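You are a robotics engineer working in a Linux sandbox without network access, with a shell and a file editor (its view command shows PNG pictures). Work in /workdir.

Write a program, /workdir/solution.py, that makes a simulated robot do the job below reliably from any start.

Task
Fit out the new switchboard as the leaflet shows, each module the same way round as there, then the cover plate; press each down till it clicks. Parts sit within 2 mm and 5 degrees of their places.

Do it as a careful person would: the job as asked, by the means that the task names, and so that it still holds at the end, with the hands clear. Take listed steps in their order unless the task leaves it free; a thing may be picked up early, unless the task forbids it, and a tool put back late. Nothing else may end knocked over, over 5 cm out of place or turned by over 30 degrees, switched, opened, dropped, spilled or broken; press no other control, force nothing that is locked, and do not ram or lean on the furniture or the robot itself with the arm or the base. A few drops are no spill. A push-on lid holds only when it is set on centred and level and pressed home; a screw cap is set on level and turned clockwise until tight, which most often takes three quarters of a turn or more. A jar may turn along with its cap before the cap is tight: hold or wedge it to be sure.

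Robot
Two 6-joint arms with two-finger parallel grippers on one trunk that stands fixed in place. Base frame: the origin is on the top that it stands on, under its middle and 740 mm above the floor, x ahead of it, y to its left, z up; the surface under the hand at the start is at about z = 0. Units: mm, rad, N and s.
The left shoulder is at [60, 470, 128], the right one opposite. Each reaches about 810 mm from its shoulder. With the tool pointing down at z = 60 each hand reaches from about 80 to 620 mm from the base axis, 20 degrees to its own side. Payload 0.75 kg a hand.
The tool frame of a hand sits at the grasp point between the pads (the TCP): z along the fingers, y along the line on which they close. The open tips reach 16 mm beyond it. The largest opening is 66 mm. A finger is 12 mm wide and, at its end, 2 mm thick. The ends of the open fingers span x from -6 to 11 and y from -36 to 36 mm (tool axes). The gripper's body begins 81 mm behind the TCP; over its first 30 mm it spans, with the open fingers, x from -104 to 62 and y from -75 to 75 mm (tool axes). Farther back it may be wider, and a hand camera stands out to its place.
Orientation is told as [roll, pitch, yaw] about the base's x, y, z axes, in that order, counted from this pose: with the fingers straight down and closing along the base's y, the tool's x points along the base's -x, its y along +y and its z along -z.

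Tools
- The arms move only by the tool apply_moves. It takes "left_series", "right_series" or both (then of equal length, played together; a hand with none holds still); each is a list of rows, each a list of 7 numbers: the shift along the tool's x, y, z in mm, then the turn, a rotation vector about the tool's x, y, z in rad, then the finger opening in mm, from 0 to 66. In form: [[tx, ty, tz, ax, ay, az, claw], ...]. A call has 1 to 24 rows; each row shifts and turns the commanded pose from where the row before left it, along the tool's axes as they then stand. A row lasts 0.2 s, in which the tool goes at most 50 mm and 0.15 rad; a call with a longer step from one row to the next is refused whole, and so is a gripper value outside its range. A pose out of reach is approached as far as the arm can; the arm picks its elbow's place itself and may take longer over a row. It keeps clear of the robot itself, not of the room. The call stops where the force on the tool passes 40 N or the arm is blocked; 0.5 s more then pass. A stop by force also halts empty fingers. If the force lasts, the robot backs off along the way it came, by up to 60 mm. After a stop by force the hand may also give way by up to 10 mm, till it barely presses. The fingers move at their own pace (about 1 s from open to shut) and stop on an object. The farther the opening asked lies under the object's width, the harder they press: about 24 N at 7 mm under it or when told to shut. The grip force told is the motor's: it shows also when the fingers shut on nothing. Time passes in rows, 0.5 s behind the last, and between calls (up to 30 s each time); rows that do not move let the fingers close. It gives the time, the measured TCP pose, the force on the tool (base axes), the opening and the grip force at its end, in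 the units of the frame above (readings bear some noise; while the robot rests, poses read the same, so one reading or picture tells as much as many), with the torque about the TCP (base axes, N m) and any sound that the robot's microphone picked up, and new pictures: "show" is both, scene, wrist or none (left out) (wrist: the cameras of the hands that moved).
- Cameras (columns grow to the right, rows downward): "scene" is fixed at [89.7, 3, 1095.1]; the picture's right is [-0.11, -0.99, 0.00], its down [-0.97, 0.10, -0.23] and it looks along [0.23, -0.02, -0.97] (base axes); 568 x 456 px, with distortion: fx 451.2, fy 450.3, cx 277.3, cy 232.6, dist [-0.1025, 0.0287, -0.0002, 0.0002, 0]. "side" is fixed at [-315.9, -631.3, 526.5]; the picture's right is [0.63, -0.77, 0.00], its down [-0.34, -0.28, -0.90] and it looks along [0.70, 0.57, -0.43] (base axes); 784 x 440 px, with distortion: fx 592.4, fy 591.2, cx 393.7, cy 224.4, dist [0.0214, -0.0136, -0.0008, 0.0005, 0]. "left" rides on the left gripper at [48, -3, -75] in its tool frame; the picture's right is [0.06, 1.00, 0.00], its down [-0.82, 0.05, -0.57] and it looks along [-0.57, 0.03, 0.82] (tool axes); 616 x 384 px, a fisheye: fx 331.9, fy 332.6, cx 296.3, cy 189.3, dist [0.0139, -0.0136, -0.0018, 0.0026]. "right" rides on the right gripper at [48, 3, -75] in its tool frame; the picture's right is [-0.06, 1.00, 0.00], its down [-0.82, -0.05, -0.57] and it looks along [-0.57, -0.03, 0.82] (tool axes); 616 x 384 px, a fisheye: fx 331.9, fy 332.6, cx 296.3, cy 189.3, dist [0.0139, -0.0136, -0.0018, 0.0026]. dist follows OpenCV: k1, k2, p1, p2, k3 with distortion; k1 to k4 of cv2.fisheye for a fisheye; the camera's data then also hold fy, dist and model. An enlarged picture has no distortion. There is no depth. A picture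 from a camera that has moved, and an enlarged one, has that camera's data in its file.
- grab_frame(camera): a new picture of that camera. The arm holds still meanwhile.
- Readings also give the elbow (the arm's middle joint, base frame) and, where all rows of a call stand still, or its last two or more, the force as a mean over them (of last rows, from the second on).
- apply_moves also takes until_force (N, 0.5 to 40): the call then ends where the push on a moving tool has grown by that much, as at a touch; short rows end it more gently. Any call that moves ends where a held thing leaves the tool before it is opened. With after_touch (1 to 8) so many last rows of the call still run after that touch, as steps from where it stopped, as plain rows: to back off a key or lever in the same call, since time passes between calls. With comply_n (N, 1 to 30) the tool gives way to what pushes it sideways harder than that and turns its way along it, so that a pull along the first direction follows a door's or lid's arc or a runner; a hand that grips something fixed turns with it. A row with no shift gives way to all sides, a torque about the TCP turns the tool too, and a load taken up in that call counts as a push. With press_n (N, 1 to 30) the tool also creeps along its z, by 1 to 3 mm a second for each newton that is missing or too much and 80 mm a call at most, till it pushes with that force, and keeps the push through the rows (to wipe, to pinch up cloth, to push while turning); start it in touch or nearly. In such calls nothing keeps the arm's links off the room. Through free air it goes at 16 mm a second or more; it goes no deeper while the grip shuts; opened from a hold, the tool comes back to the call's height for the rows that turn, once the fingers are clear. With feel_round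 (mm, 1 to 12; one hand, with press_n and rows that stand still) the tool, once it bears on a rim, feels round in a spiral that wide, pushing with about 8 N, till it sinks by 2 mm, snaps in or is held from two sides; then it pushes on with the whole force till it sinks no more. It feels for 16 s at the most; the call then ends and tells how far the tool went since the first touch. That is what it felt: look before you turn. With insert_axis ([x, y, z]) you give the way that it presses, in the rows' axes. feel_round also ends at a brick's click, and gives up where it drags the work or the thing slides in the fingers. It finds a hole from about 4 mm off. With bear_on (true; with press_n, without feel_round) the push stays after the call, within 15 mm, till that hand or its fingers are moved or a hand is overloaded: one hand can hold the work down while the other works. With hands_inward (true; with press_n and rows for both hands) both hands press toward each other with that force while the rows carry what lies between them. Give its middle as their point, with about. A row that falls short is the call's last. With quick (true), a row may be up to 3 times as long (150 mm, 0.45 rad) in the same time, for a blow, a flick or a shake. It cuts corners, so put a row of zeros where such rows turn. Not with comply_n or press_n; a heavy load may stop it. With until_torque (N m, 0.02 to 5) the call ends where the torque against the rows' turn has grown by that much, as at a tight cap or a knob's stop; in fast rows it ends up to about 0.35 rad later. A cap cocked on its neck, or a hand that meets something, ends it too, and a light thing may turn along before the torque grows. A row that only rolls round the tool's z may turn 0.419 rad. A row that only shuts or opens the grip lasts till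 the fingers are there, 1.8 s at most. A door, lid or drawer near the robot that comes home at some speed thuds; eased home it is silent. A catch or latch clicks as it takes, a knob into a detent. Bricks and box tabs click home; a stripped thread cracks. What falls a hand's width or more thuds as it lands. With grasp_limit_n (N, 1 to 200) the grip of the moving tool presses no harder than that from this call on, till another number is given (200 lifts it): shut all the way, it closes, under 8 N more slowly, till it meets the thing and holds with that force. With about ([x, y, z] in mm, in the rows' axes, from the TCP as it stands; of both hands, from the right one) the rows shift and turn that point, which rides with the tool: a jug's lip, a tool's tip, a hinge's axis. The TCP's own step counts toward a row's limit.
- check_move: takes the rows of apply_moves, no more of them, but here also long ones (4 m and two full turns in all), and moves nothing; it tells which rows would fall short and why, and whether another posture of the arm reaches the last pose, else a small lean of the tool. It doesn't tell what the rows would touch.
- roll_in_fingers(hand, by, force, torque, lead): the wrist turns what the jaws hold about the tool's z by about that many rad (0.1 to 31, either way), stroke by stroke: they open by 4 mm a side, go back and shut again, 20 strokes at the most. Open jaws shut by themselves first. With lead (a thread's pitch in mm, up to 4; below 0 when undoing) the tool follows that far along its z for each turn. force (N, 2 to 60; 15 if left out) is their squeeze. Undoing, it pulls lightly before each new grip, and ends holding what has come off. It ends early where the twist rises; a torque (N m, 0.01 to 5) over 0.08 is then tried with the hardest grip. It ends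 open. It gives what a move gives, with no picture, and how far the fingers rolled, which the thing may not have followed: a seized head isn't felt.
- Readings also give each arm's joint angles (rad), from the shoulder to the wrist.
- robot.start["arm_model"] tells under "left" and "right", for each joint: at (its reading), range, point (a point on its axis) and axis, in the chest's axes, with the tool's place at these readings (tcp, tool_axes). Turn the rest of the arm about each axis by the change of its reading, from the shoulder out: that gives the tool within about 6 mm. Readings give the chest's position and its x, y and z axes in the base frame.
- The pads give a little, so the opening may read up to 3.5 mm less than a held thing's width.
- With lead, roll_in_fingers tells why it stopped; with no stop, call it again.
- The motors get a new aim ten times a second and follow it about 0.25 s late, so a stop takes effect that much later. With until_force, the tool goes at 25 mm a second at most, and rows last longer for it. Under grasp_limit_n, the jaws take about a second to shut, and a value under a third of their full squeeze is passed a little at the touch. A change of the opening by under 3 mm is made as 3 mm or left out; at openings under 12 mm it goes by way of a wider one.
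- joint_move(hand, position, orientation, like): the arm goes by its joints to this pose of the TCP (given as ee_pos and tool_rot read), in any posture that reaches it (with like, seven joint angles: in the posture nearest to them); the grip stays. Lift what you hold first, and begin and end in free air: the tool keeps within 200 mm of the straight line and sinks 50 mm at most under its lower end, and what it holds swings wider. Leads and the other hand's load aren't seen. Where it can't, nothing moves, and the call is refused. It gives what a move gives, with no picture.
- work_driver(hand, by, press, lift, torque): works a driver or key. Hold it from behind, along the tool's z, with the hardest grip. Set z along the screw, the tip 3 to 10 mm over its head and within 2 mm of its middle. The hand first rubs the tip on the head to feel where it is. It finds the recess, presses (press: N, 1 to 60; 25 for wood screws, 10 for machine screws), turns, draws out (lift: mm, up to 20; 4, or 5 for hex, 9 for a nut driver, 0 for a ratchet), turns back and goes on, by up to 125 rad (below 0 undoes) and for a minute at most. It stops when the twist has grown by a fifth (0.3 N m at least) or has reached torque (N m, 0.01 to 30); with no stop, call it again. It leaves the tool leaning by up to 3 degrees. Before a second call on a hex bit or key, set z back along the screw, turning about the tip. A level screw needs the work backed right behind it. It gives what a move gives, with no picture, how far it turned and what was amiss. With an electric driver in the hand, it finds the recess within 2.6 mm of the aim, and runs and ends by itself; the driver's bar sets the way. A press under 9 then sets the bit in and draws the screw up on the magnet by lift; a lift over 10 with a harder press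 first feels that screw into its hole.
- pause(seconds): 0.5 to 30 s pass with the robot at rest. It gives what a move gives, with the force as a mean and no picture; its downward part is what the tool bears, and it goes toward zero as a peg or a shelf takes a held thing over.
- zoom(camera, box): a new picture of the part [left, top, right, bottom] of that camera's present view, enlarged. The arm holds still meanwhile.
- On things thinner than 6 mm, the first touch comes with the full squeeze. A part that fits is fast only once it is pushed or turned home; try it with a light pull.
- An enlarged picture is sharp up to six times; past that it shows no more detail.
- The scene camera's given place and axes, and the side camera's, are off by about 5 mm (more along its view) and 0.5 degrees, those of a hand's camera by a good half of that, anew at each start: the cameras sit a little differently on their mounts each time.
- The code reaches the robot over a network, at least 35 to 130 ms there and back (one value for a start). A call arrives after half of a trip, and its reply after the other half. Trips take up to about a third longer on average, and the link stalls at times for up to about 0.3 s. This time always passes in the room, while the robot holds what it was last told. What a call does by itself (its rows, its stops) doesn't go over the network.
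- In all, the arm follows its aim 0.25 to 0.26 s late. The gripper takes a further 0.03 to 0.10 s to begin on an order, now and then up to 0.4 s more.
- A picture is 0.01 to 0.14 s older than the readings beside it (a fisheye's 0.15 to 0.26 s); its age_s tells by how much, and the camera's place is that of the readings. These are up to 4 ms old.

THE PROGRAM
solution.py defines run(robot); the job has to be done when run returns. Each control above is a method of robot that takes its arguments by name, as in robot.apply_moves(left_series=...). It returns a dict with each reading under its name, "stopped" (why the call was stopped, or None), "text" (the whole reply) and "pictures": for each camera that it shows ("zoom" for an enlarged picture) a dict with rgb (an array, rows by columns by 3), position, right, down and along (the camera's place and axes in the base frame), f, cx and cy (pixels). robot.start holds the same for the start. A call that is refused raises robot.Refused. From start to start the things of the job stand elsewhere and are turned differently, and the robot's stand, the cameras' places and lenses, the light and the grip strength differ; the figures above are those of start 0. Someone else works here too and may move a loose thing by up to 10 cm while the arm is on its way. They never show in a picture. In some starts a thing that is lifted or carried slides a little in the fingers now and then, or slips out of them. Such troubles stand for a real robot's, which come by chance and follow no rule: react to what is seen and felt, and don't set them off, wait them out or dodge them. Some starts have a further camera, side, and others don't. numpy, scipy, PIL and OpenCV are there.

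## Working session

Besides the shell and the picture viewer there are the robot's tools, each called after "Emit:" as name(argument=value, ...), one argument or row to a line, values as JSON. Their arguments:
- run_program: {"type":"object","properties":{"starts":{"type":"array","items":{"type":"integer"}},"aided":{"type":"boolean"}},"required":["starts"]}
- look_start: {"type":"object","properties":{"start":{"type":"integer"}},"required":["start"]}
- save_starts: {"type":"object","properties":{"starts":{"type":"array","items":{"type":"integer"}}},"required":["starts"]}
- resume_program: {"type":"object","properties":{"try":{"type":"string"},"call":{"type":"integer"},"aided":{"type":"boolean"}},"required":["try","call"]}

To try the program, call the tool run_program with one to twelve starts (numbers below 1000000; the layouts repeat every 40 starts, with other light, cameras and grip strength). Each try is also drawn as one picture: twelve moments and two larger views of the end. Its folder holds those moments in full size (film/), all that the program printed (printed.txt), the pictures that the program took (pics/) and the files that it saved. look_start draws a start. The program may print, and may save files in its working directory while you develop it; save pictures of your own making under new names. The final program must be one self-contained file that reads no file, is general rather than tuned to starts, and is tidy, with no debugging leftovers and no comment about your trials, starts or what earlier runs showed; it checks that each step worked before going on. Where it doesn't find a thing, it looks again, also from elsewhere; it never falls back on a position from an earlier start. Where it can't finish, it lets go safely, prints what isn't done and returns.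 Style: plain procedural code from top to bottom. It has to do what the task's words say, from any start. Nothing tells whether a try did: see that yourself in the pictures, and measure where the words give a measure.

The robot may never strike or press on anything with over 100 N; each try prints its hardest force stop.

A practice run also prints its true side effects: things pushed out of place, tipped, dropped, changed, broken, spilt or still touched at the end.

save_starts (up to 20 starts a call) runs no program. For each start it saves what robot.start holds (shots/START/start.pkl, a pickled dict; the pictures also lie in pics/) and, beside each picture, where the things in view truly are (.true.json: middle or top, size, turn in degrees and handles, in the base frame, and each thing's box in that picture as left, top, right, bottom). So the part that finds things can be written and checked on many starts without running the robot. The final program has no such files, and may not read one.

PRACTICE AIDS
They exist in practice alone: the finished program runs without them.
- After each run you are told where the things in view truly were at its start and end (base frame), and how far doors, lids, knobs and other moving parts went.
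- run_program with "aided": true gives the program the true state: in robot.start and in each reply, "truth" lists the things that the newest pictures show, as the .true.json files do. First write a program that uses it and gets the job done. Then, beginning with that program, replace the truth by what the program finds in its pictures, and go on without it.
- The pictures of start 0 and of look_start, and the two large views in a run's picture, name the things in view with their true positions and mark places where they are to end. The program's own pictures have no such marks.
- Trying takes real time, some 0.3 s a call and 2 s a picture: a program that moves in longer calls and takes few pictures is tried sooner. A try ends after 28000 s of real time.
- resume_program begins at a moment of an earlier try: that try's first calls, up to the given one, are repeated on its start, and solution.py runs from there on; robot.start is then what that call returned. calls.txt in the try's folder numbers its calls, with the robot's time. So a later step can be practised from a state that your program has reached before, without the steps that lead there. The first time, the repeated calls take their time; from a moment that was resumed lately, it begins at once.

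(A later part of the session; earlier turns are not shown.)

View /workdir/v/sc0.png

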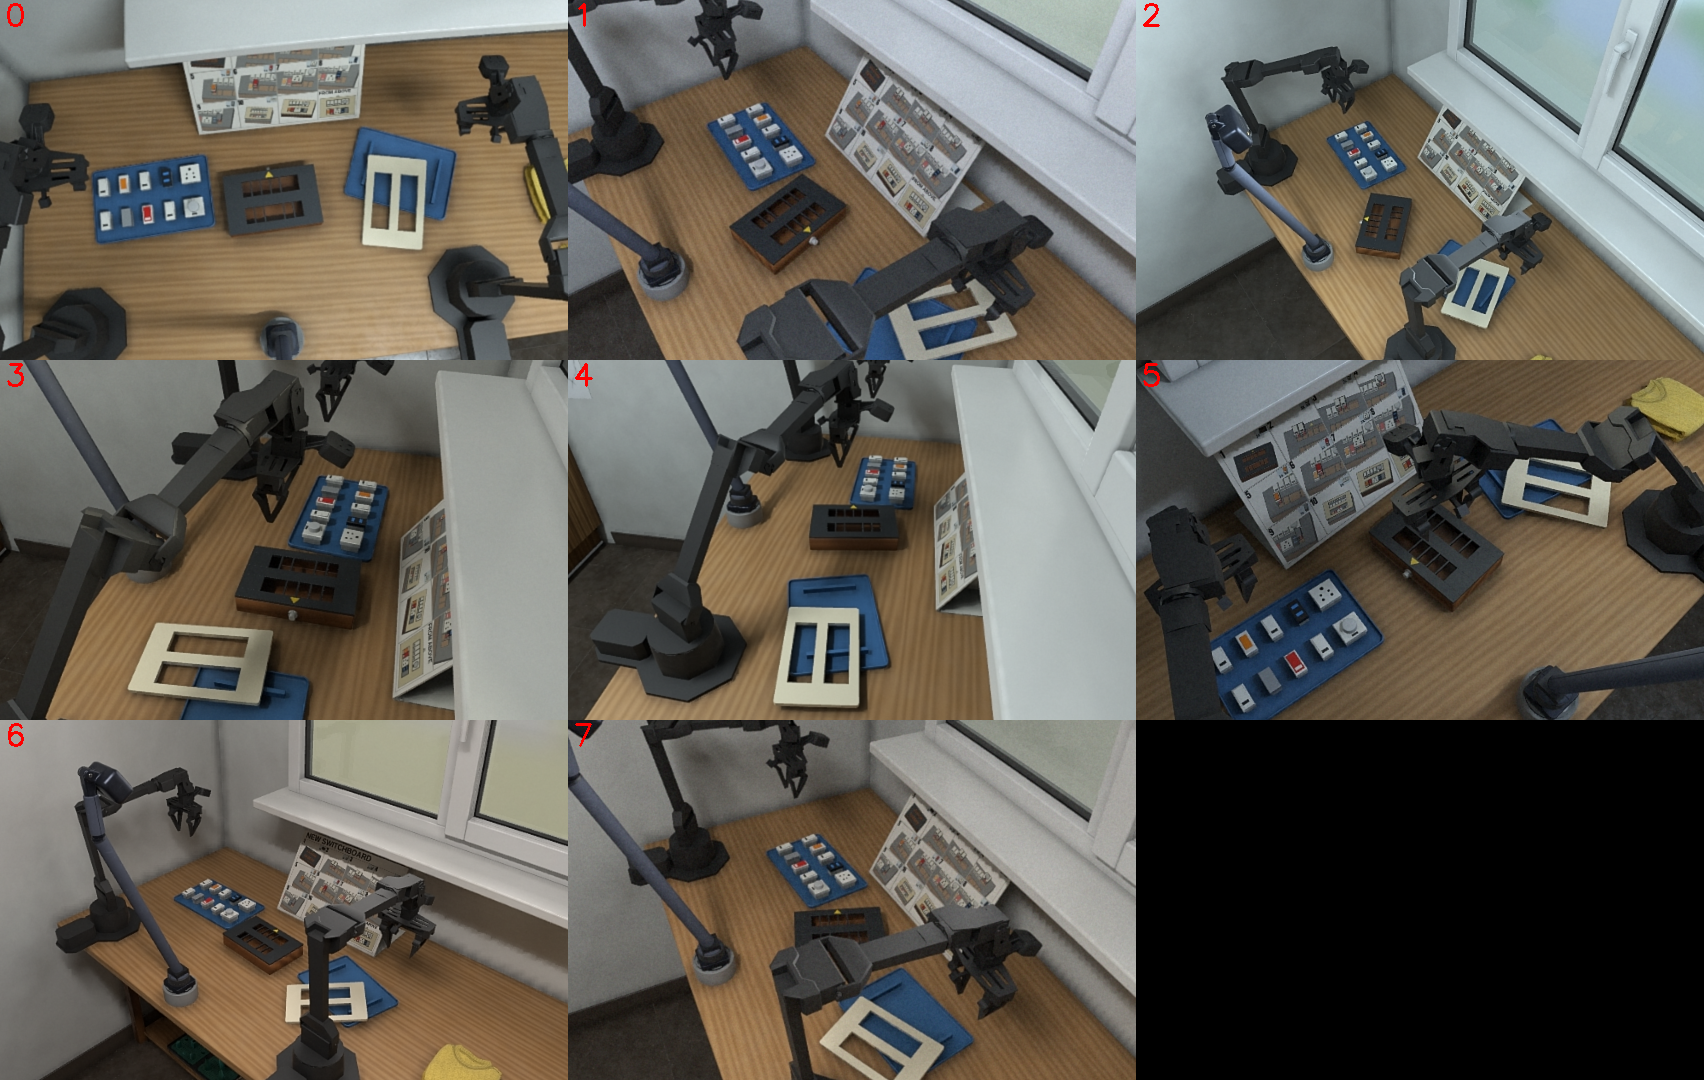

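View /workdir/v/sc1.png

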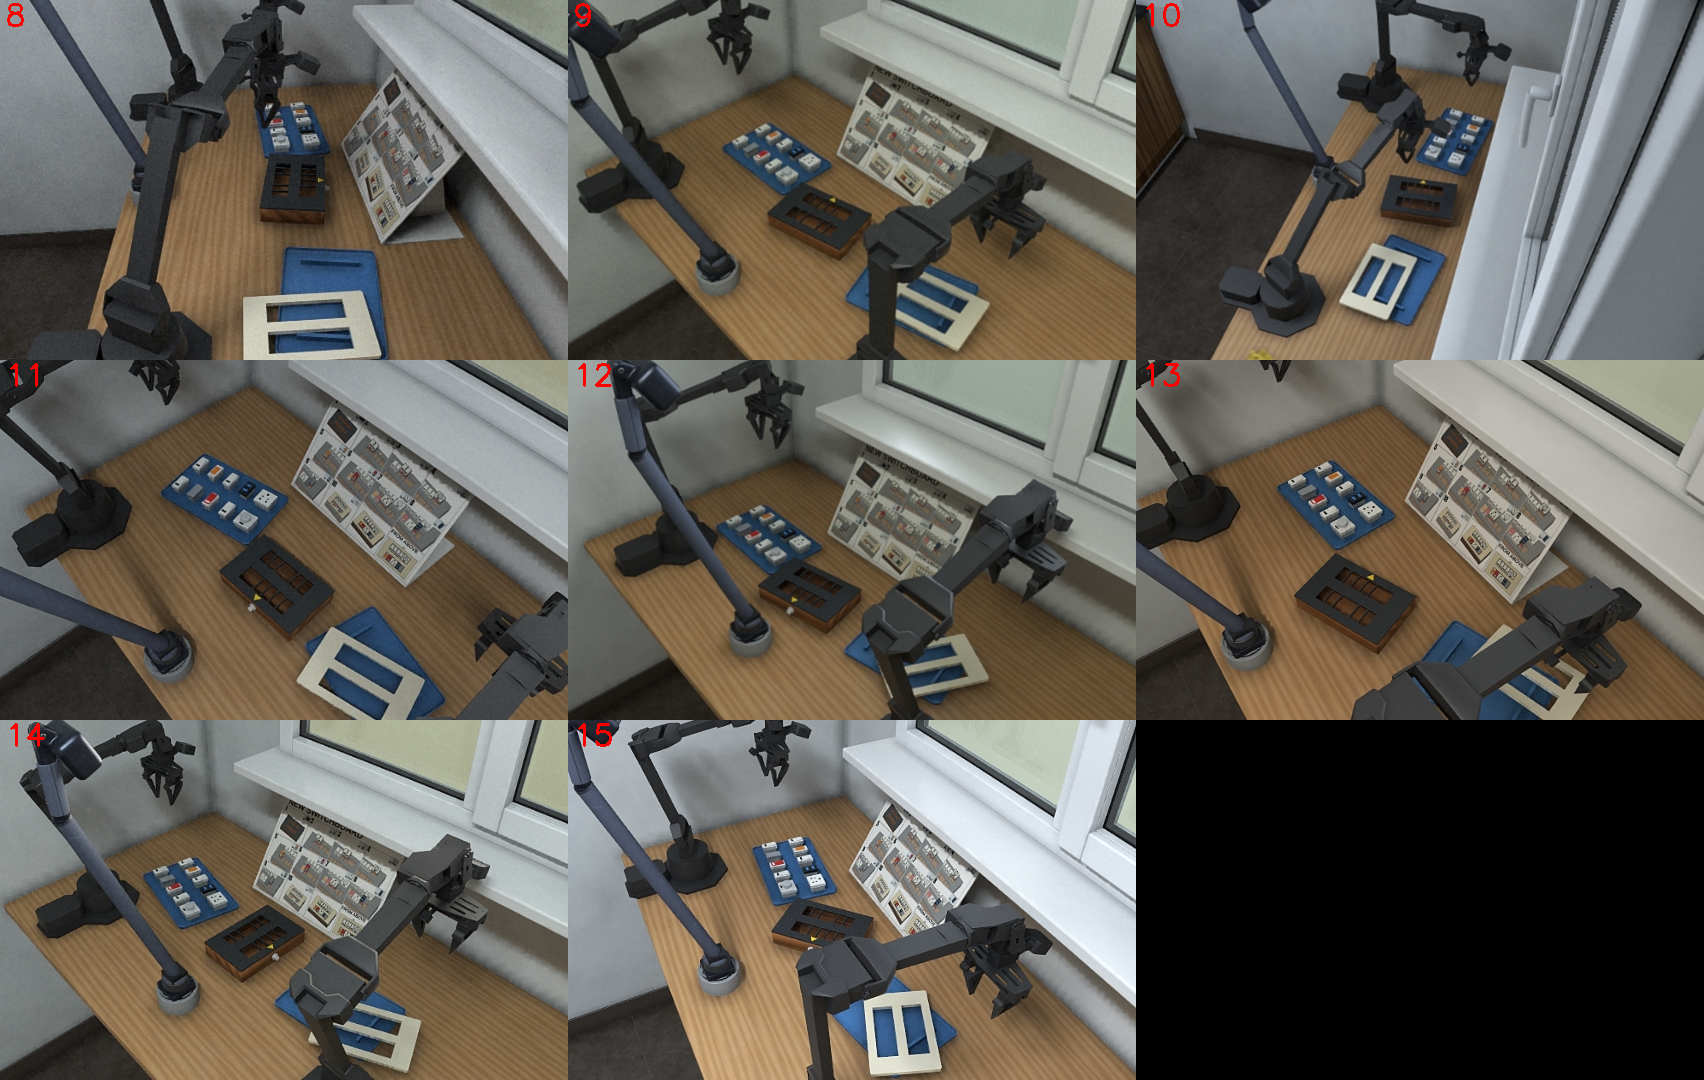

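View /workdir/v/sc3.png

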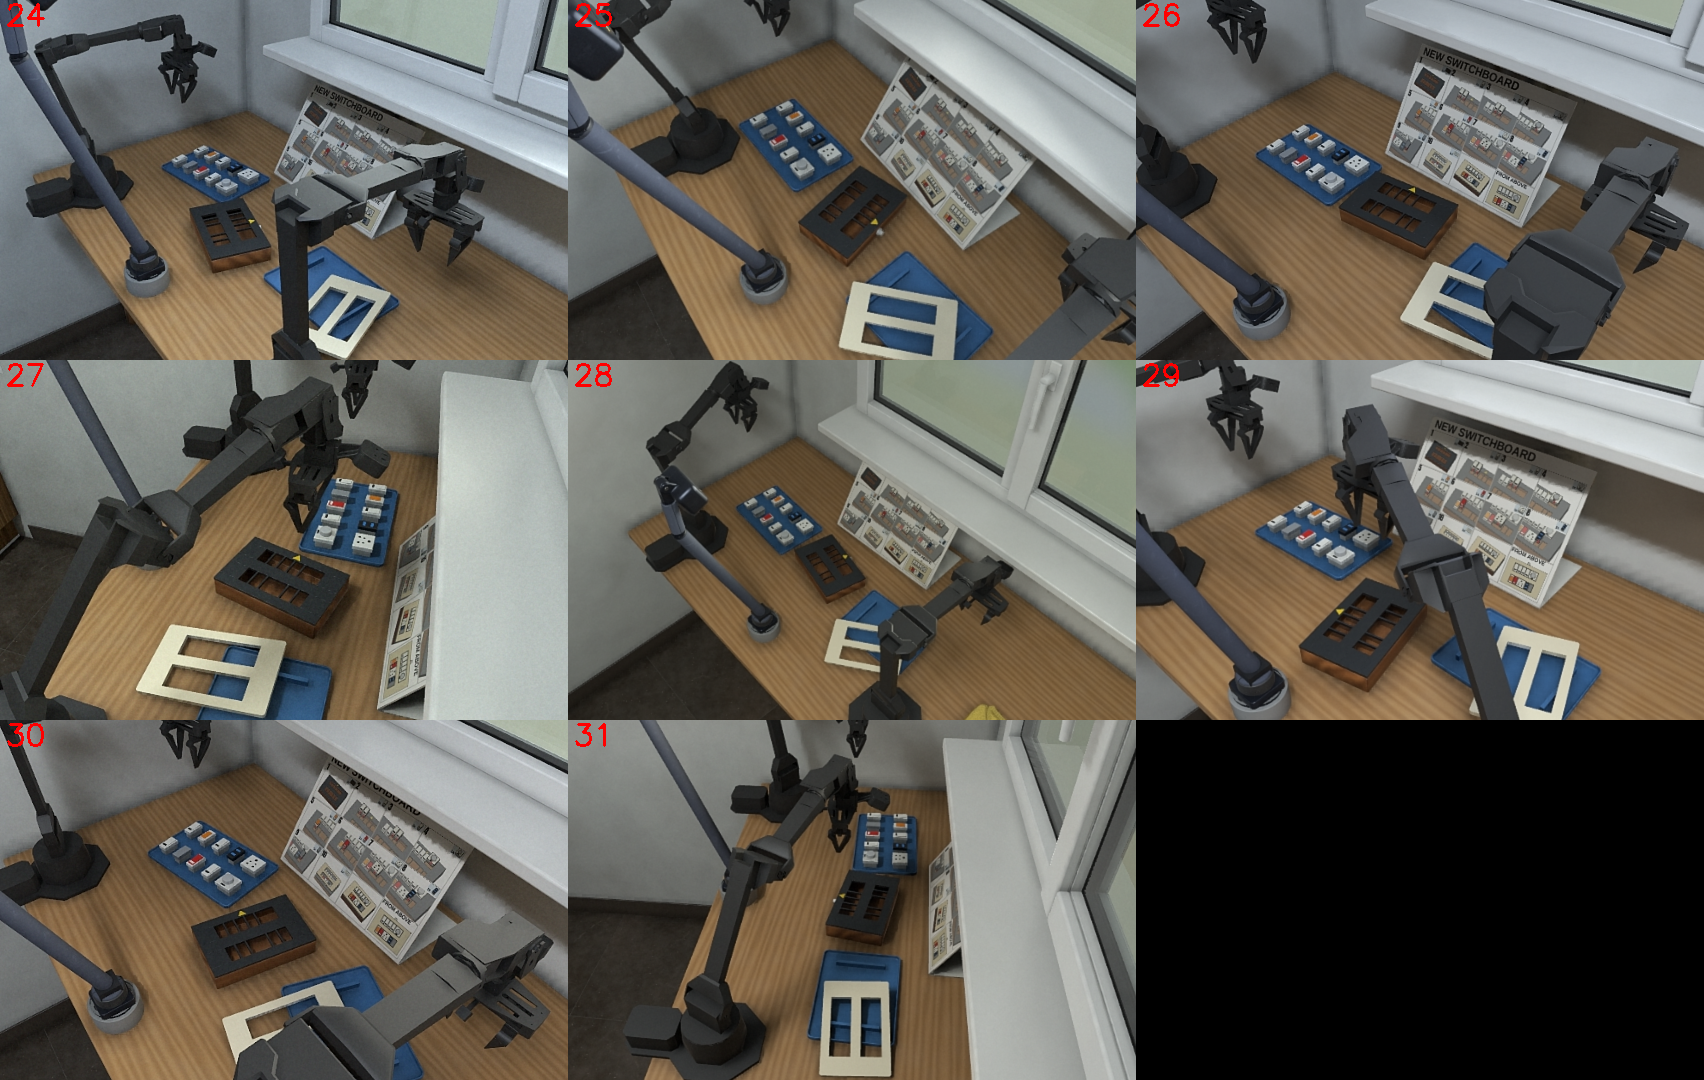

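```bash
cd /workdir; cat > /tmp/m2.py <<'E'
import json,numpy as np,pickle
for s in range(40):
    d=pickle.load(open(f'shots/{s}/start.pkl','rb'))
    T={}
    al=[]
    for c in ('scene','side','left','right'):
        for x in json.load(open(f'shots/{s}/pics/000_{c}.true.json'))['things']:
            k=(x['name'],tuple(x['centre']))
            if k not in T: T[k]=x
    t=list(T.values())
    tr=[x for x in t if x['name']=='module tray'][0]
    a=np.radians(tr['yaw']);R=np.array([[np.cos(a),np.sin(a)],[-np.sin(a),np.cos(a)]])
    o=[]
    for x in t:
        if x['name'].endswith('module'):
            p=R@(np.array(x['centre'][:2])-tr['centre'][:2])
            o.append(f"{x['name'][:3]}({p[0]:.0f},{p[1]:.0f},{x['yaw']-tr['yaw']:.0f})")
    print(s,' '.join(o))
    print('     ',[(x['name'],x['centre'],x['size'],x['yaw'],x['tilt']) for x in t if 'leaf' in x['name'] or not any(w in x['name'] for w in ('module','cover','box','shirt'))], d['pictures']['side']['position'],d['pictures']['scene']['f'],d['pictures']['left']['f'],d['pictures']['left']['rgb'].shape)
E
python3 /tmp/m2.py
cat > solution.py <<'E'
import numpy as np
def run(robot):
    r=robot.zoom(camera='scene',box=[310,90,440,190])
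    print(r['text'])
    print({k:(v if k!='rgb' else v.shape) for k,v in r['pictures']['zoom'].items()})
    r=robot.zoom(camera='scene',box=[270,90,470,290])
    r=robot.zoom(camera='scene',box=[150,190,300,330])
    r=robot.zoom(camera='scene',box=[130,100,270,240])
    print(dir(robot))
E
```

```text
0 whi(-115,44,0) whi(47,-43,0) whi(-9,44,0) whi(-114,-42,0) fan(106,-43,0) pil(-62,43,0) red(-8,-43,0) soc(106,43,0) cha(46,44,0) bla(-61,-43,0)
      [] [-315.9 -631.3  526.5] 451.2 331.9 (384, 616, 3)
1 whi(-114,43,0) whi(46,-43,0) whi(-8,44,0) whi(-115,-43,0) fan(106,-42,0) pil(-61,43,0) red(-9,-43,0) soc(106,44,0) cha(47,44,0) bla(-62,-43,0)
      [] [ -257.1 -1148.8  1448.6] 498.4 331.9 (384, 616, 3)
2 whi(-115,43,0) whi(46,-43,0) whi(-10,43,0) whi(-116,-43,0) fan(106,-43,0) pil(-62,43,0) red(-9,-43,0) soc(106,43,0) cha(45,43,0) bla(-63,-43,0)
      [] [ -73.5 -572.1  969.3] 557.0 331.9 (384, 616, 3)
3 whi(-115,43,0) whi(45,-43,0) whi(-9,43,0) whi(-115,-42,0) fan(105,-44,0) pil(-62,43,0) red(-9,-43,0) soc(106,43,0) cha(46,43,0) bla(-62,-42,0)
      [('switchboard leaflet', [625.0, 7.0, 133.0], [420.0, 193.0, 265.0], -90.0, 0)] [-241.4 -759.3  868.5] 457.5 331.9 (384, 616, 3)
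4 whi(-114,44,0) whi(46,-44,0) whi(-8,43,0) whi(-115,-42,0) fan(106,-44,0) pil(-61,43,0) red(-9,-43,0) soc(107,42,0) cha(47,42,0) bla(-62,-43,0)
      [('switchboard leaflet', [630.0, -60.0, 133.0], [420.0, 193.0, 265.0], -89.0, 0)] [ -513.1 -1249.3  1148.2] 408.0 331.9 (384, 616, 3)
5 whi(-115,42,0) whi(47,-43,0) whi(-9,42,0) whi(-115,-44,0) fan(106,-43,0) pil(-62,43,0) red(-8,-44,0) soc(106,43,0) cha(46,43,0) bla(-61,-44,0)
      [('switchboard leaflet', [621.0, -20.0, 133.0], [420.0, 193.0, 265.0], -88.0, 0)] [ 519.7 -574.1  932.7] 557.0 331.9 (384, 616, 3)
6 whi(-114,43,0) whi(46,-43,0) whi(-9,43,0) whi(-115,-43,0) fan(106,-43,0) pil(-61,43,0) red(-9,-43,0) soc(106,43,0) cha(46,43,0) bla(-62,-43,0)
      [] [-247.8 -591.1  697.5] 557.0 331.9 (384, 616, 3)
7 whi(-116,43,0) whi(46,-42,0) whi(-9,43,0) whi(-115,-43,0) fan(106,-42,0) pil(-62,44,0) red(-10,-42,0) soc(105,44,0) cha(46,43,0) bla(-62,-43,0)
      [] [ -359.4 -1600.4  1595.4] 557.0 331.9 (384, 616, 3)
8 whi(-115,44,0) whi(46,-43,0) whi(-9,44,0) whi(-115,-42,0) fan(105,-44,0) pil(-62,43,0) red(-9,-43,0) soc(106,42,0) cha(46,43,0) bla(-62,-43,0)
      [('switchboard leaflet', [617.0, -16.0, 133.0], [420.0, 193.0, 265.0], -90.0, 0)] [  16.7 -186.  1092.9] 432.0 331.9 (384, 616, 3)
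9 whi(-114,43,0) whi(46,-43,0) whi(-8,43,0) whi(-115,-43,0) fan(106,-43,0) pil(-61,43,0) red(-9,-43,0) soc(107,43,0) cha(47,43,0) bla(-62,-43,0)
      [] [ -802.5 -1350.1  1601.8] 557.0 331.9 (384, 616, 3)
10 whi(-115,43,0) whi(45,-43,0) whi(-9,43,0) whi(-115,-42,0) fan(105,-43,0) pil(-63,44,0) red(-9,-43,0) soc(106,43,0) cha(45,43,0) bla(-63,-43,0)
      [('switchboard leaflet', [620.0, 20.0, 133.0], [420.0, 193.0, 265.0], -90.0, 0)] [-51.2 431.  937.8] 557.0 331.9 (384, 616, 3)
11 whi(-114,43,0) whi(46,-42,0) whi(-9,43,0) whi(-115,-43,0) fan(107,-43,0) pil(-61,43,0) red(-8,-42,0) soc(107,43,0) cha(47,43,0) bla(-61,-42,0)
      [] [-344.1 -736.8 1563.6] 460.2 331.9 (384, 616, 3)
12 whi(-115,43,0) whi(46,-43,0) whi(-9,43,0) whi(-115,-43,0) fan(106,-43,0) pil(-62,43,0) red(-9,-43,0) soc(106,43,0) cha(46,43,0) bla(-62,-43,0)
      [] [ -860.5 -1411.2  1557. ] 557.0 331.9 (384, 616, 3)
13 whi(-115,42,0) whi(46,-42,0) whi(-9,43,0) whi(-115,-43,0) fan(106,-43,0) pil(-62,42,0) red(-9,-42,0) soc(105,44,0) cha(45,43,0) bla(-62,-43,0)
      [] [ -270.2 -1102.9  1508.3] 512.8 331.9 (384, 616, 3)
14 whi(-115,43,0) whi(46,-43,0) whi(-9,43,0) whi(-116,-43,0) fan(105,-44,0) pil(-62,43,0) red(-9,-43,0) soc(106,42,0) cha(46,43,0) bla(-62,-43,0)
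      [] [ -906.3 -1361.3  1588.7] 557.0 331.9 (384, 616, 3)
15 whi(-114,44,0) whi(47,-44,0) whi(-8,42,0) whi(-115,-42,0) fan(106,-44,0) pil(-62,43,0) red(-9,-44,0) soc(106,42,0) cha(47,42,0) bla(-62,-43,0)
      [] [ -783.3 -1008.6  1119. ] 557.0 331.9 (384, 616, 3)
16 whi(-115,42,0) whi(47,-44,0) whi(-9,42,0) whi(-115,-43,0) fan(107,-44,0) pil(-62,42,0) red(-9,-44,0) soc(107,42,0) cha(47,42,0) bla(-62,-44,0)
      [] [ -742.  -1573.3  1439.7] 557.0 331.9 (384, 616, 3)
17 whi(-115,43,0) whi(47,-44,0) whi(-9,42,0) whi(-115,-43,0) fan(107,-44,0) pil(-62,43,0) red(-9,-44,0) soc(107,42,0) cha(47,42,0) bla(-62,-43,0)
      [('switchboard leaflet', [621.0, -106.0, 133.0], [420.0, 193.0, 265.0], -92.0, 0)] [ 569.3 -549.6  863.5] 455.8 331.9 (384, 616, 3)
18 whi(-115,43,0) whi(46,-43,0) whi(-9,43,0) whi(-114,-43,0) fan(107,-42,0) pil(-62,43,0) red(-9,-42,0) soc(106,43,0) cha(46,43,0) bla(-62,-43,0)
      [] [ -83.5 -496.5  937.5] 557.0 331.9 (384, 616, 3)
19 whi(-114,43,0) whi(46,-43,0) whi(-9,44,0) whi(-115,-43,0) fan(106,-42,0) pil(-62,44,0) red(-9,-43,0) soc(106,44,0) cha(46,43,0) bla(-62,-42,0)
      [] [ -586.8 -1004.   1252.8] 498.3 331.9 (384, 616, 3)
20 whi(-115,43,0) whi(46,-43,0) whi(-9,43,0) whi(-115,-43,0) fan(106,-43,0) pil(-62,43,0) red(-9,-43,0) soc(106,43,0) cha(46,43,0) bla(-62,-43,0)
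      [('switchboard leaflet', [627.0, 33.0, 133.0], [420.0, 193.0, 265.0], -92.0, 0)] [  60.1 -113.4 1071.4] 423.2 331.9 (384, 616, 3)
21 whi(-115,43,0) whi(47,-42,0) whi(-9,44,0) whi(-114,-43,0) fan(107,-41,0) pil(-62,43,0) red(-8,-42,0) soc(106,44,0) cha(46,44,0) bla(-61,-43,0)
      [('switchboard leaflet', [632.0, -73.0, 133.0], [420.0, 193.0, 265.0], -90.0, 0)] [  11.8  137.6 1012.2] 440.0 331.9 (384, 616, 3)
22 whi(-114,43,0) whi(46,-43,0) whi(-8,43,0) whi(-115,-43,0) fan(106,-43,0) pil(-61,43,0) red(-9,-43,0) soc(107,43,0) cha(47,44,0) bla(-62,-43,0)
      [] [-372.5 -887.8 1528.3] 498.1 331.9 (384, 616, 3)
23 whi(-115,43,0) whi(46,-43,0) whi(-9,43,0) whi(-115,-43,0) fan(106,-43,0) pil(-62,43,0) red(-9,-43,0) soc(106,43,0) cha(46,43,0) bla(-62,-43,0)
      [] [ -383.9 -1069.7  1300.9] 476.7 331.9 (384, 616, 3)
24 whi(-115,42,0) whi(45,-43,0) whi(-10,43,0) whi(-115,-43,0) fan(106,-42,0) pil(-63,43,0) red(-9,-43,0) soc(105,44,0) cha(45,43,0) bla(-63,-43,0)
      [] [ -765.3 -1606.9  1314.6] 557.0 331.9 (384, 616, 3)
25 whi(-115,42,0) whi(46,-43,0) whi(-9,42,0) whi(-115,-44,0) fan(106,-43,0) pil(-62,42,0) red(-9,-44,0) soc(106,43,0) cha(46,43,0) bla(-62,-44,0)
      [] [-408.9 -866.1 1510.3] 465.6 331.9 (384, 616, 3)
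26 whi(-115,44,0) whi(45,-43,0) whi(-9,43,0) whi(-116,-42,0) fan(105,-44,0) pil(-62,43,0) red(-10,-43,0) soc(106,42,0) cha(46,43,0) bla(-63,-43,0)
      [] [-578.2 -952.6 1264.7] 471.1 331.9 (384, 616, 3)
27 whi(-116,43,0) whi(46,-42,0) whi(-10,44,0) whi(-115,-43,0) fan(106,-42,0) pil(-63,43,0) red(-9,-42,0) soc(105,44,0) cha(45,44,0) bla(-62,-42,0)
      [('switchboard leaflet', [618.0, -27.0, 133.0], [420.0, 193.0, 265.0], -90.0, 0)] [-198.8 -834.8  876.8] 459.2 331.9 (384, 616, 3)
28 whi(-114,43,0) whi(45,-44,0) whi(-8,43,0) whi(-115,-42,0) fan(105,-45,0) pil(-61,43,0) red(-9,-44,0) soc(106,42,0) cha(47,43,0) bla(-62,-43,0)
      [] [ -95.4 -426.3  967.4] 557.0 331.9 (384, 616, 3)
29 whi(-115,44,0) whi(46,-43,0) whi(-8,43,0) whi(-116,-42,0) fan(106,-44,0) pil(-62,43,0) red(-9,-43,0) soc(106,42,0) cha(46,43,0) bla(-63,-43,0)
      [('switchboard leaflet', [626.0, -36.0, 133.0], [420.0, 193.0, 265.0], -92.0, 0)] [ -957.7 -1307.6  1481.8] 535.6 331.9 (384, 616, 3)
30 whi(-114,44,0) whi(45,-43,0) whi(-9,43,0) whi(-115,-42,0) fan(106,-44,0) pil(-62,43,0) red(-9,-43,0) soc(106,42,0) cha(47,43,0) bla(-62,-43,0)
      [] [ -282.6 -1005.8  1426.3] 495.7 331.9 (384, 616, 3)
31 whi(-115,42,0) whi(46,-43,0) whi(-9,43,0) whi(-115,-44,0) fan(106,-43,0) pil(-62,42,0) red(-9,-43,0) soc(106,43,0) cha(46,43,0) bla(-62,-44,0)
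      [('switchboard leaflet', [622.0, -31.0, 133.0], [420.0, 193.0, 265.0], -91.0, 0)] [ -551.9 -1088.7  1251.2] 536.5 331.9 (384, 616, 3)
32 whi(-115,43,0) whi(46,-43,0) whi(-9,43,0) whi(-114,-43,0) fan(106,-43,0) pil(-62,43,0) red(-9,-43,0) soc(106,44,0) cha(46,43,0) bla(-61,-43,0)
      [] [  481.3 -1101.9  1530.9] 557.0 331.9 (384, 616, 3)
33 whi(-115,41,0) whi(46,-43,0) whi(-9,43,0) whi(-115,-44,0) fan(107,-43,0) pil(-63,43,0) red(-8,-44,0) soc(106,44,0) cha(45,43,0) bla(-61,-44,0)
      [('switchboard leaflet', [618.0, -13.0, 133.0], [420.0, 193.0, 265.0], -90.0, 0)] [ 387.5 -680.9  946.3] 557.0 331.9 (384, 616, 3)
34 whi(-116,43,0) whi(46,-44,0) whi(-9,43,0) whi(-116,-43,0) fan(106,-44,0) pil(-63,43,0) red(-9,-43,0) soc(106,42,0) cha(46,42,0) bla(-63,-43,0)
      [('switchboard leaflet', [631.0, -34.0, 133.0], [420.0, 193.0, 265.0], -89.0, 0)] [  375.1 -1161.3   910.9] 557.0 331.9 (384, 616, 3)
35 whi(-114,43,0) whi(46,-43,0) whi(-9,44,0) whi(-115,-43,0) fan(106,-42,0) pil(-62,43,0) red(-9,-43,0) soc(106,44,0) cha(46,43,0) bla(-62,-43,0)
      [('switchboard leaflet', [627.0, -57.0, 133.0], [420.0, 193.0, 265.0], -89.0, 0)] [  541.7 -1456.   1061.2] 457.6 331.9 (384, 616, 3)
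36 whi(-115,43,0) whi(46,-43,0) whi(-9,42,0) whi(-116,-43,0) fan(105,-44,0) pil(-62,43,0) red(-9,-43,0) soc(106,42,0) cha(46,42,0) bla(-63,-43,0)
      [('switchboard leaflet', [624.0, -42.0, 133.0], [420.0, 193.0, 265.0], -89.0, 0)] [   4.1  149.6 1106.2] 557.0 331.9 (384, 616, 3)
37 whi(-115,43,0) whi(46,-42,0) whi(-10,43,0) whi(-115,-43,0) fan(106,-42,0) pil(-62,43,0) red(-9,-43,0) soc(105,44,0) cha(46,44,0) bla(-62,-43,0)
      [] [-619.4 -891.  1390. ] 497.5 331.9 (384, 616, 3)
38 whi(-115,43,0) whi(46,-43,0) whi(-9,42,0) whi(-115,-43,0) fan(107,-43,0) pil(-61,43,0) red(-9,-43,0) soc(106,42,0) cha(47,43,0) bla(-62,-43,0)
      [('switchboard leaflet', [625.0, -25.0, 133.0], [420.0, 193.0, 265.0], -89.0, 0)] [ 376.1 -997.   769.6] 557.0 331.9 (384, 616, 3)
39 whi(-115,43,0) whi(47,-42,0) whi(-9,44,0) whi(-114,-43,0) fan(107,-42,0) pil(-62,43,0) red(-8,-42,0) soc(106,44,0) cha(46,44,0) bla(-61,-43,0)
      [] [ 192.  -627.5  912.1] 557.0 331.9 (384, 616, 3)
```

Emit:
run_program(
  starts=[26],
  aided=true,
)

```text
start 26: the program ran to its end; ended at 1 s after 4 calls; force stops 0; side effects: none; picture: runs/003_start26/film.png
truly, at the start (base frame, mm): switchboard box middle [370.0, -17.0, 24.0], turned -81.0 degrees; white switch module middle [418.0, 399.0, 20.0], turned -89.0 degrees; white switch module middle [334.0, 237.0, 20.0], turned -89.0 degrees; white switch module middle [419.0, 293.0, 20.0], turned -89.0 degrees; white switch module middle [332.0, 398.0, 20.0], turned -89.0 degrees; fan regulator module middle [334.0, 177.0, 24.0], turned -89.0 degrees; pilot lamp module middle [418.0, 346.0, 19.0], turned -89.0 degrees; red switch module middle [333.0, 292.0, 20.0], turned -89.0 degrees; socket module middle [420.0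, 178.0, 18.0], turned -89.0 degrees; charger module middle [420.0, 238.0, 18.0], turned -89.0 degrees; blank module middle [332.0, 345.0, 18.0], turned -89.0 degrees; cover plate middle [261.0, -294.0, 20.0], turned 103.0 degrees; cover tray middle [323.0, -322.0, 9.0], turned -90.0 degrees; folded yellow baby t-shirt middle [270.0, -755.0, 30.0], turned -89.0 degrees; folded yellow baby t-shirt middle [278.0, -752.0, 10.0], turned -91.0 degrees; module tray middle [376.0, 283.0, 6.0], turned -89.0 degrees
truly, at the end (base frame, mm): switchboard box middle [370.0, -17.0, 24.0], turned -81.0 degrees; white switch module middle [418.0, 399.0, 20.0], turned -89.0 degrees; white switch module middle [334.0, 237.0, 20.0], turned -89.0 degrees; white switch module middle [419.0, 293.0, 20.0], turned -89.0 degrees; white switch module middle [332.0, 398.0, 20.0], turned -89.0 degrees; fan regulator module middle [334.0, 177.0, 24.0], turned -89.0 degrees; pilot lamp module middle [418.0, 346.0, 19.0], turned -89.0 degrees; red switch module middle [333.0, 292.0, 20.0], turned -89.0 degrees; socket module middle [420.0, 178.0, 18.0], turned -89.0 degrees; charger module middle [420.0, 238.0, 18.0], turned -89.0 degrees; blank module middle [332.0, 345.0, 18.0], turned -89.0 degrees; cover plate middle [261.0, -294.0, 20.0], turned 103.0 degrees; cover tray middle [323.0, -322.0, 9.0], turned -90.0 degrees; folded yellow baby t-shirt middle [270.0, -755.0, 30.0], turned -89.0 degrees; folded yellow baby t-shirt middle [278.0, -752.0, 10.0], turned -91.0 degrees; module tray middle [376.0, 283.0, 6.0], turned -89.0 degrees
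4.26 times; it has an f, cx and cy of its own
{'position': array([-176.6, -538.9,  784.9]), 'right': array([ 0.6618, -0.7496,  0.    ]), 'down': array([-0.5151, -0.4548, -0.7266]), 'along': array([ 0.5447,  0.4809, -0.6871]), 'f': 2006.5, 'cx': -139.7, 'cy': 628.3, 'age_s': 0.035, 'rgb': (453, 568, 3)}
['Refused', '__class__', '__delattr__', '__dict__', '__dir__', '__doc__', '__eq__', '__firstlineno__', '__format__', '__ge__', '__getattr__', '__getattribute__', '__getstate__', '__gt__', '__hash__', '__init__', '__init_subclass__', '__le__', '__lt__', '__module__', '__ne__', '__new__', '__reduce__', '__reduce_ex__', '__repr__', '__setattr__', '__sizeof__', '__static_attributes__', '__str__', '__subclasshook__', '__weakref__', '_answer', '_n', 'start']
```

```bash
cd /workdir; ls -R runs/003_start26; cat runs/003_start26/calls.txt runs/003_start26/printed.txt; python3 -c "
import cv2,glob,numpy as np
f=sorted(glob.glob('runs/003_start26/pics/*zoom*.png'));print(f)
ims=[cv2.imread(x) for x in f]
print([i.shape for i in ims])
ims=[cv2.resize(i,None,fx=1.6,fy=1.6,interpolation=cv2.INTER_CUBIC) for i in ims]
H=max(i.shape[0] for i in ims);W=max(i.shape[1] for i in ims)
ims=[cv2.copyMakeBorder(i,0,H-i.shape[0],0,W-i.shape[1],0) for i in ims]
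cv2.imwrite('v/a.png',np.vstack([np.hstack(ims[:2]),np.hstack(ims[2:])]))"
```

```text
runs/003_start26:
calls.txt
film
film.png
pics
printed.txt
solution.py

runs/003_start26/film:
00_0s.png
01_0s.png
02_0s.png
03_0s.png
04_0s.png
05_0s.png
06_1s.png
07_1s.png
08_1s.png
09_1s.png
10_1s.png
11_1s.png

runs/003_start26/pics:
000_left.json
000_left.png
000_right.json
000_right.png
000_scene.json
000_scene.png
000_side.json
000_side.png
001_zoom.json
001_zoom.png
002_zoom.json
002_zoom.png
003_zoom.json
003_zoom.png
004_zoom.json
004_zoom.png
1 0.1 s zoom
2 0.2 s zoom
3 0.4 s zoom
4 0.5 s zoom
4.26 times; it has an f, cx and cy of its own
{'position': array([-176.6, -538.9,  784.9]), 'right': array([ 0.6618, -0.7496,  0.    ]), 'down': array([-0.5151, -0.4548, -0.7266]), 'along': array([ 0.5447,  0.4809, -0.6871]), 'f': 2006.5, 'cx': -139.7, 'cy': 628.3, 'age_s': 0.035, 'rgb': (453, 568, 3)}
['Refused', '__class__', '__delattr__', '__dict__', '__dir__', '__doc__', '__eq__', '__firstlineno__', '__format__', '__ge__', '__getattr__', '__getattribute__', '__getstate__', '__gt__', '__hash__', '__init__', '__init_subclass__', '__le__', '__lt__', '__module__', '__ne__', '__new__', '__reduce__', '__reduce_ex__', '__repr__', '__setattr__', '__sizeof__', '__static_attributes__', '__str__', '__subclasshook__', '__weakref__', '_answer', '_n', 'start']
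['runs/003_start26/pics/001_zoom.png', 'runs/003_start26/pics/002_zoom.png', 'runs/003_start26/pics/003_zoom.png', 'runs/003_start26/pics/004_zoom.png']
[(453, 568, 3), (453, 568, 3), (453, 568, 3), (453, 568, 3)]
```

View /workdir/v/a.png

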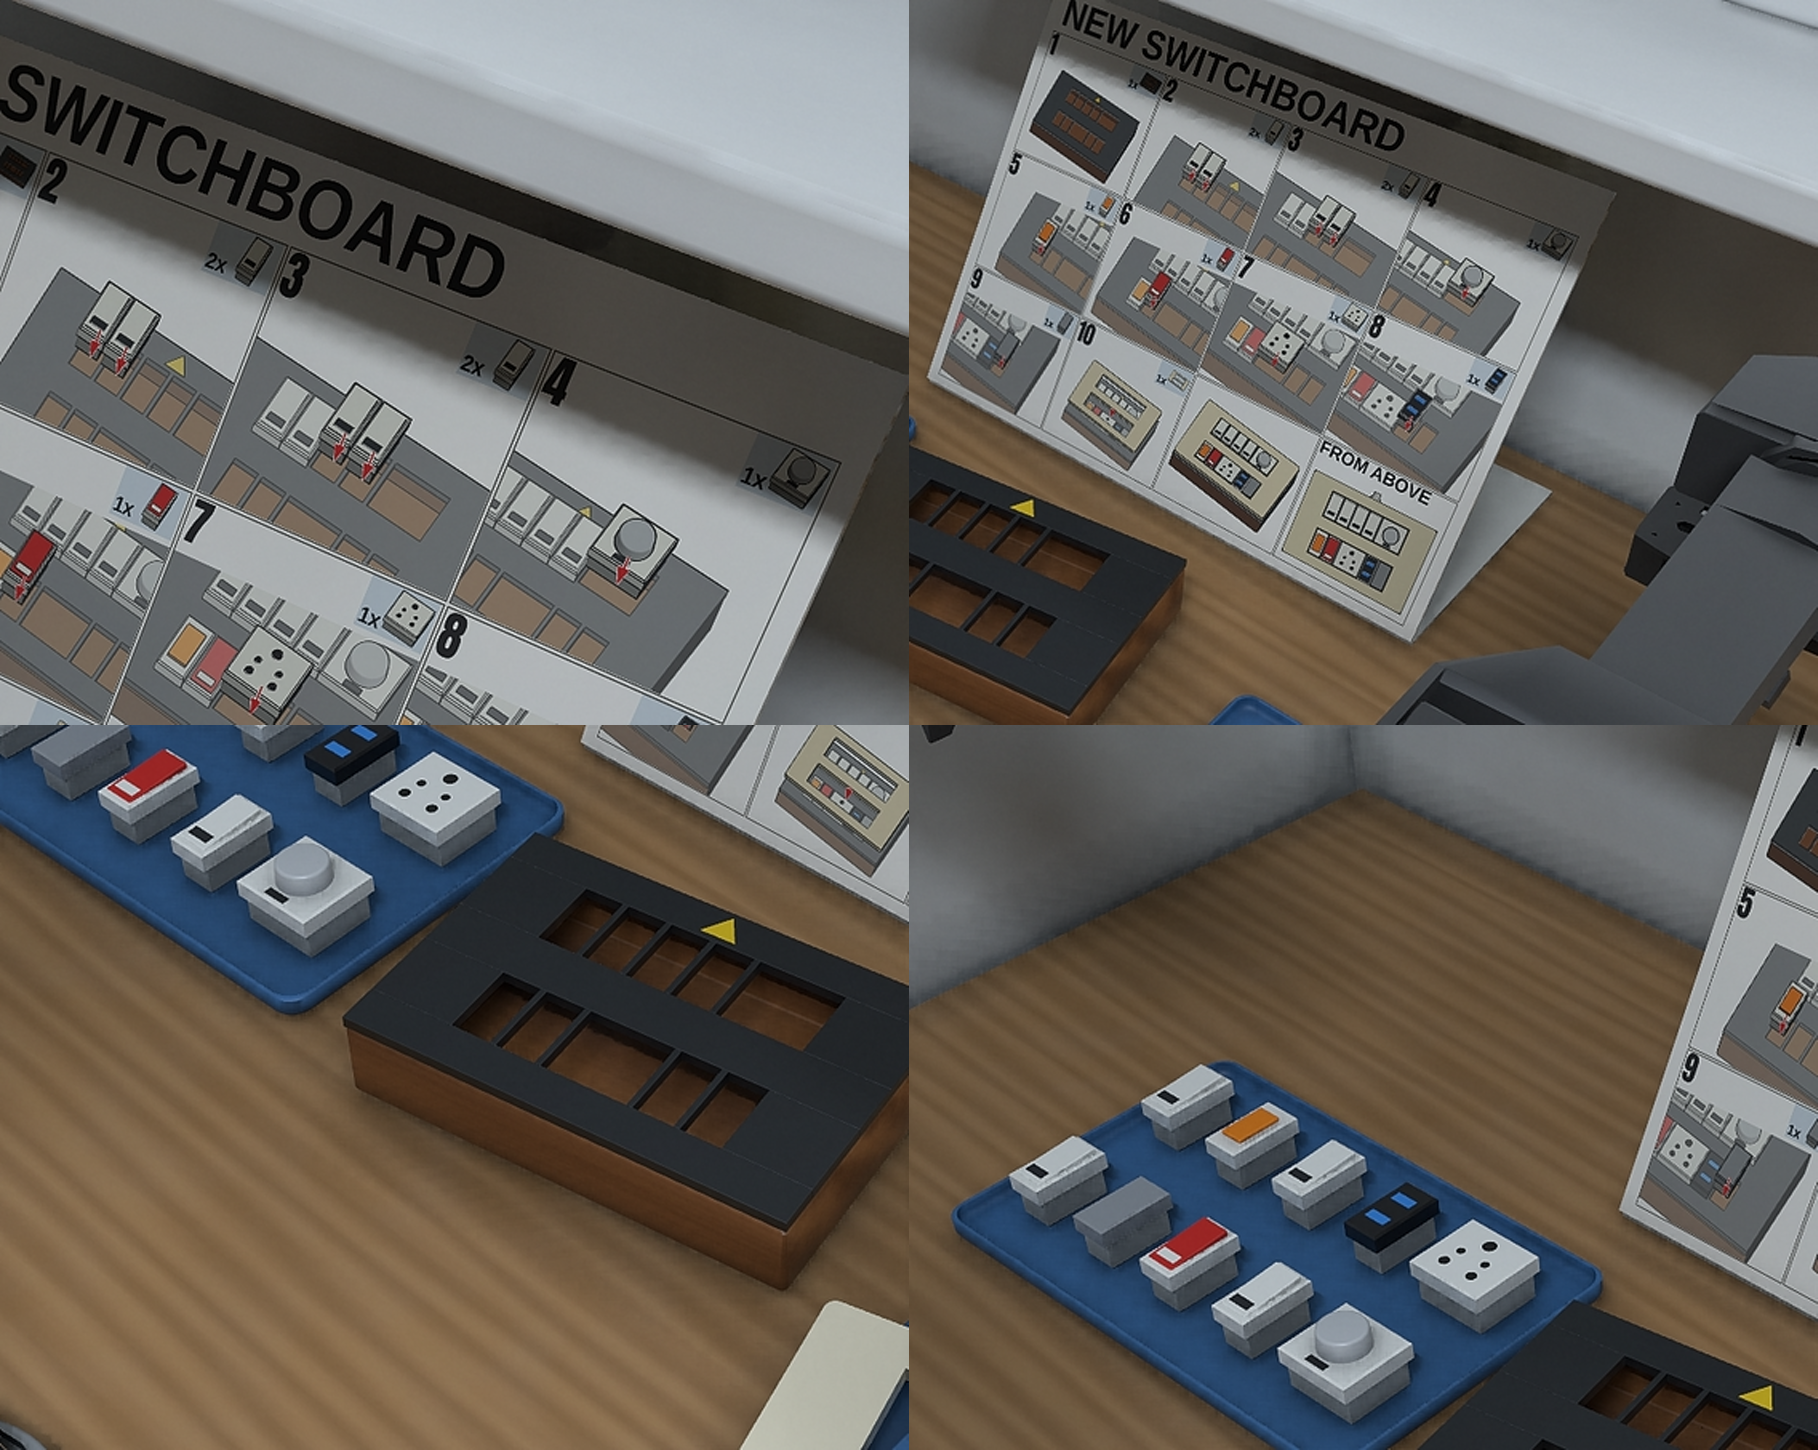

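View /workdir/runs/003_start26/film.png

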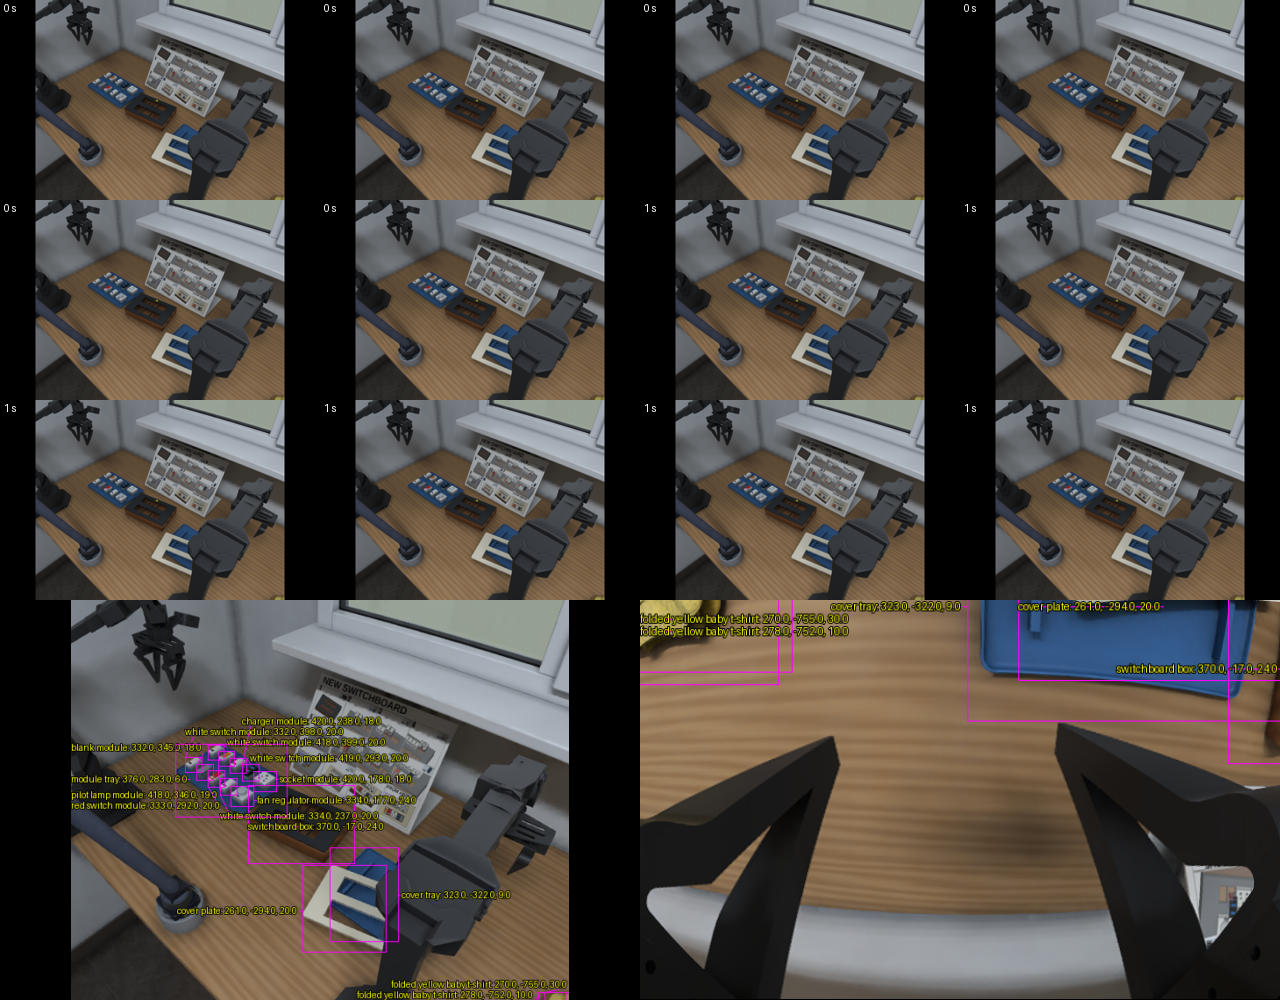

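```bash
cd /workdir; cat > solution.py <<'E'
import numpy as np, pickle
def proj(p,X):
    d=np.array(X,float)-p['position']
    z=d@p['along'];x=d@p['right']/z;y=d@p['down']/z
    k=p['dist'];r2=x*x+y*y;s=1+k[0]*r2+k[1]*r2*r2
    return np.stack([p['cx']+p['f']*x*s,p['cy']+p['fy']*y*s],-1)
def run(robot):
    s=robot.start
    tr=[t for t in s['truth'] if t['name']=='module tray'][0] if isinstance(s['truth'],list) else None
    if tr is None: print(s['truth']); return
    x0=tr['centre'][0]+150
    best=None
    for c in ('scene','side'):
        p=s['pictures'][c]
        uv=proj(p,[[x0,y,0] for y in(-260,220)]+[[x0+120,y,240] for y in(-260,220)])
        h,w=p['rgb'].shape[:2]
        b=[max(0,uv[:,0].min()),max(0,uv[:,1].min()),min(w,uv[:,0].max()),min(h,uv[:,1].max())]
        robot.zoom(camera=c,box=[int(v) for v in b])
E
```

```text
(no output)
```

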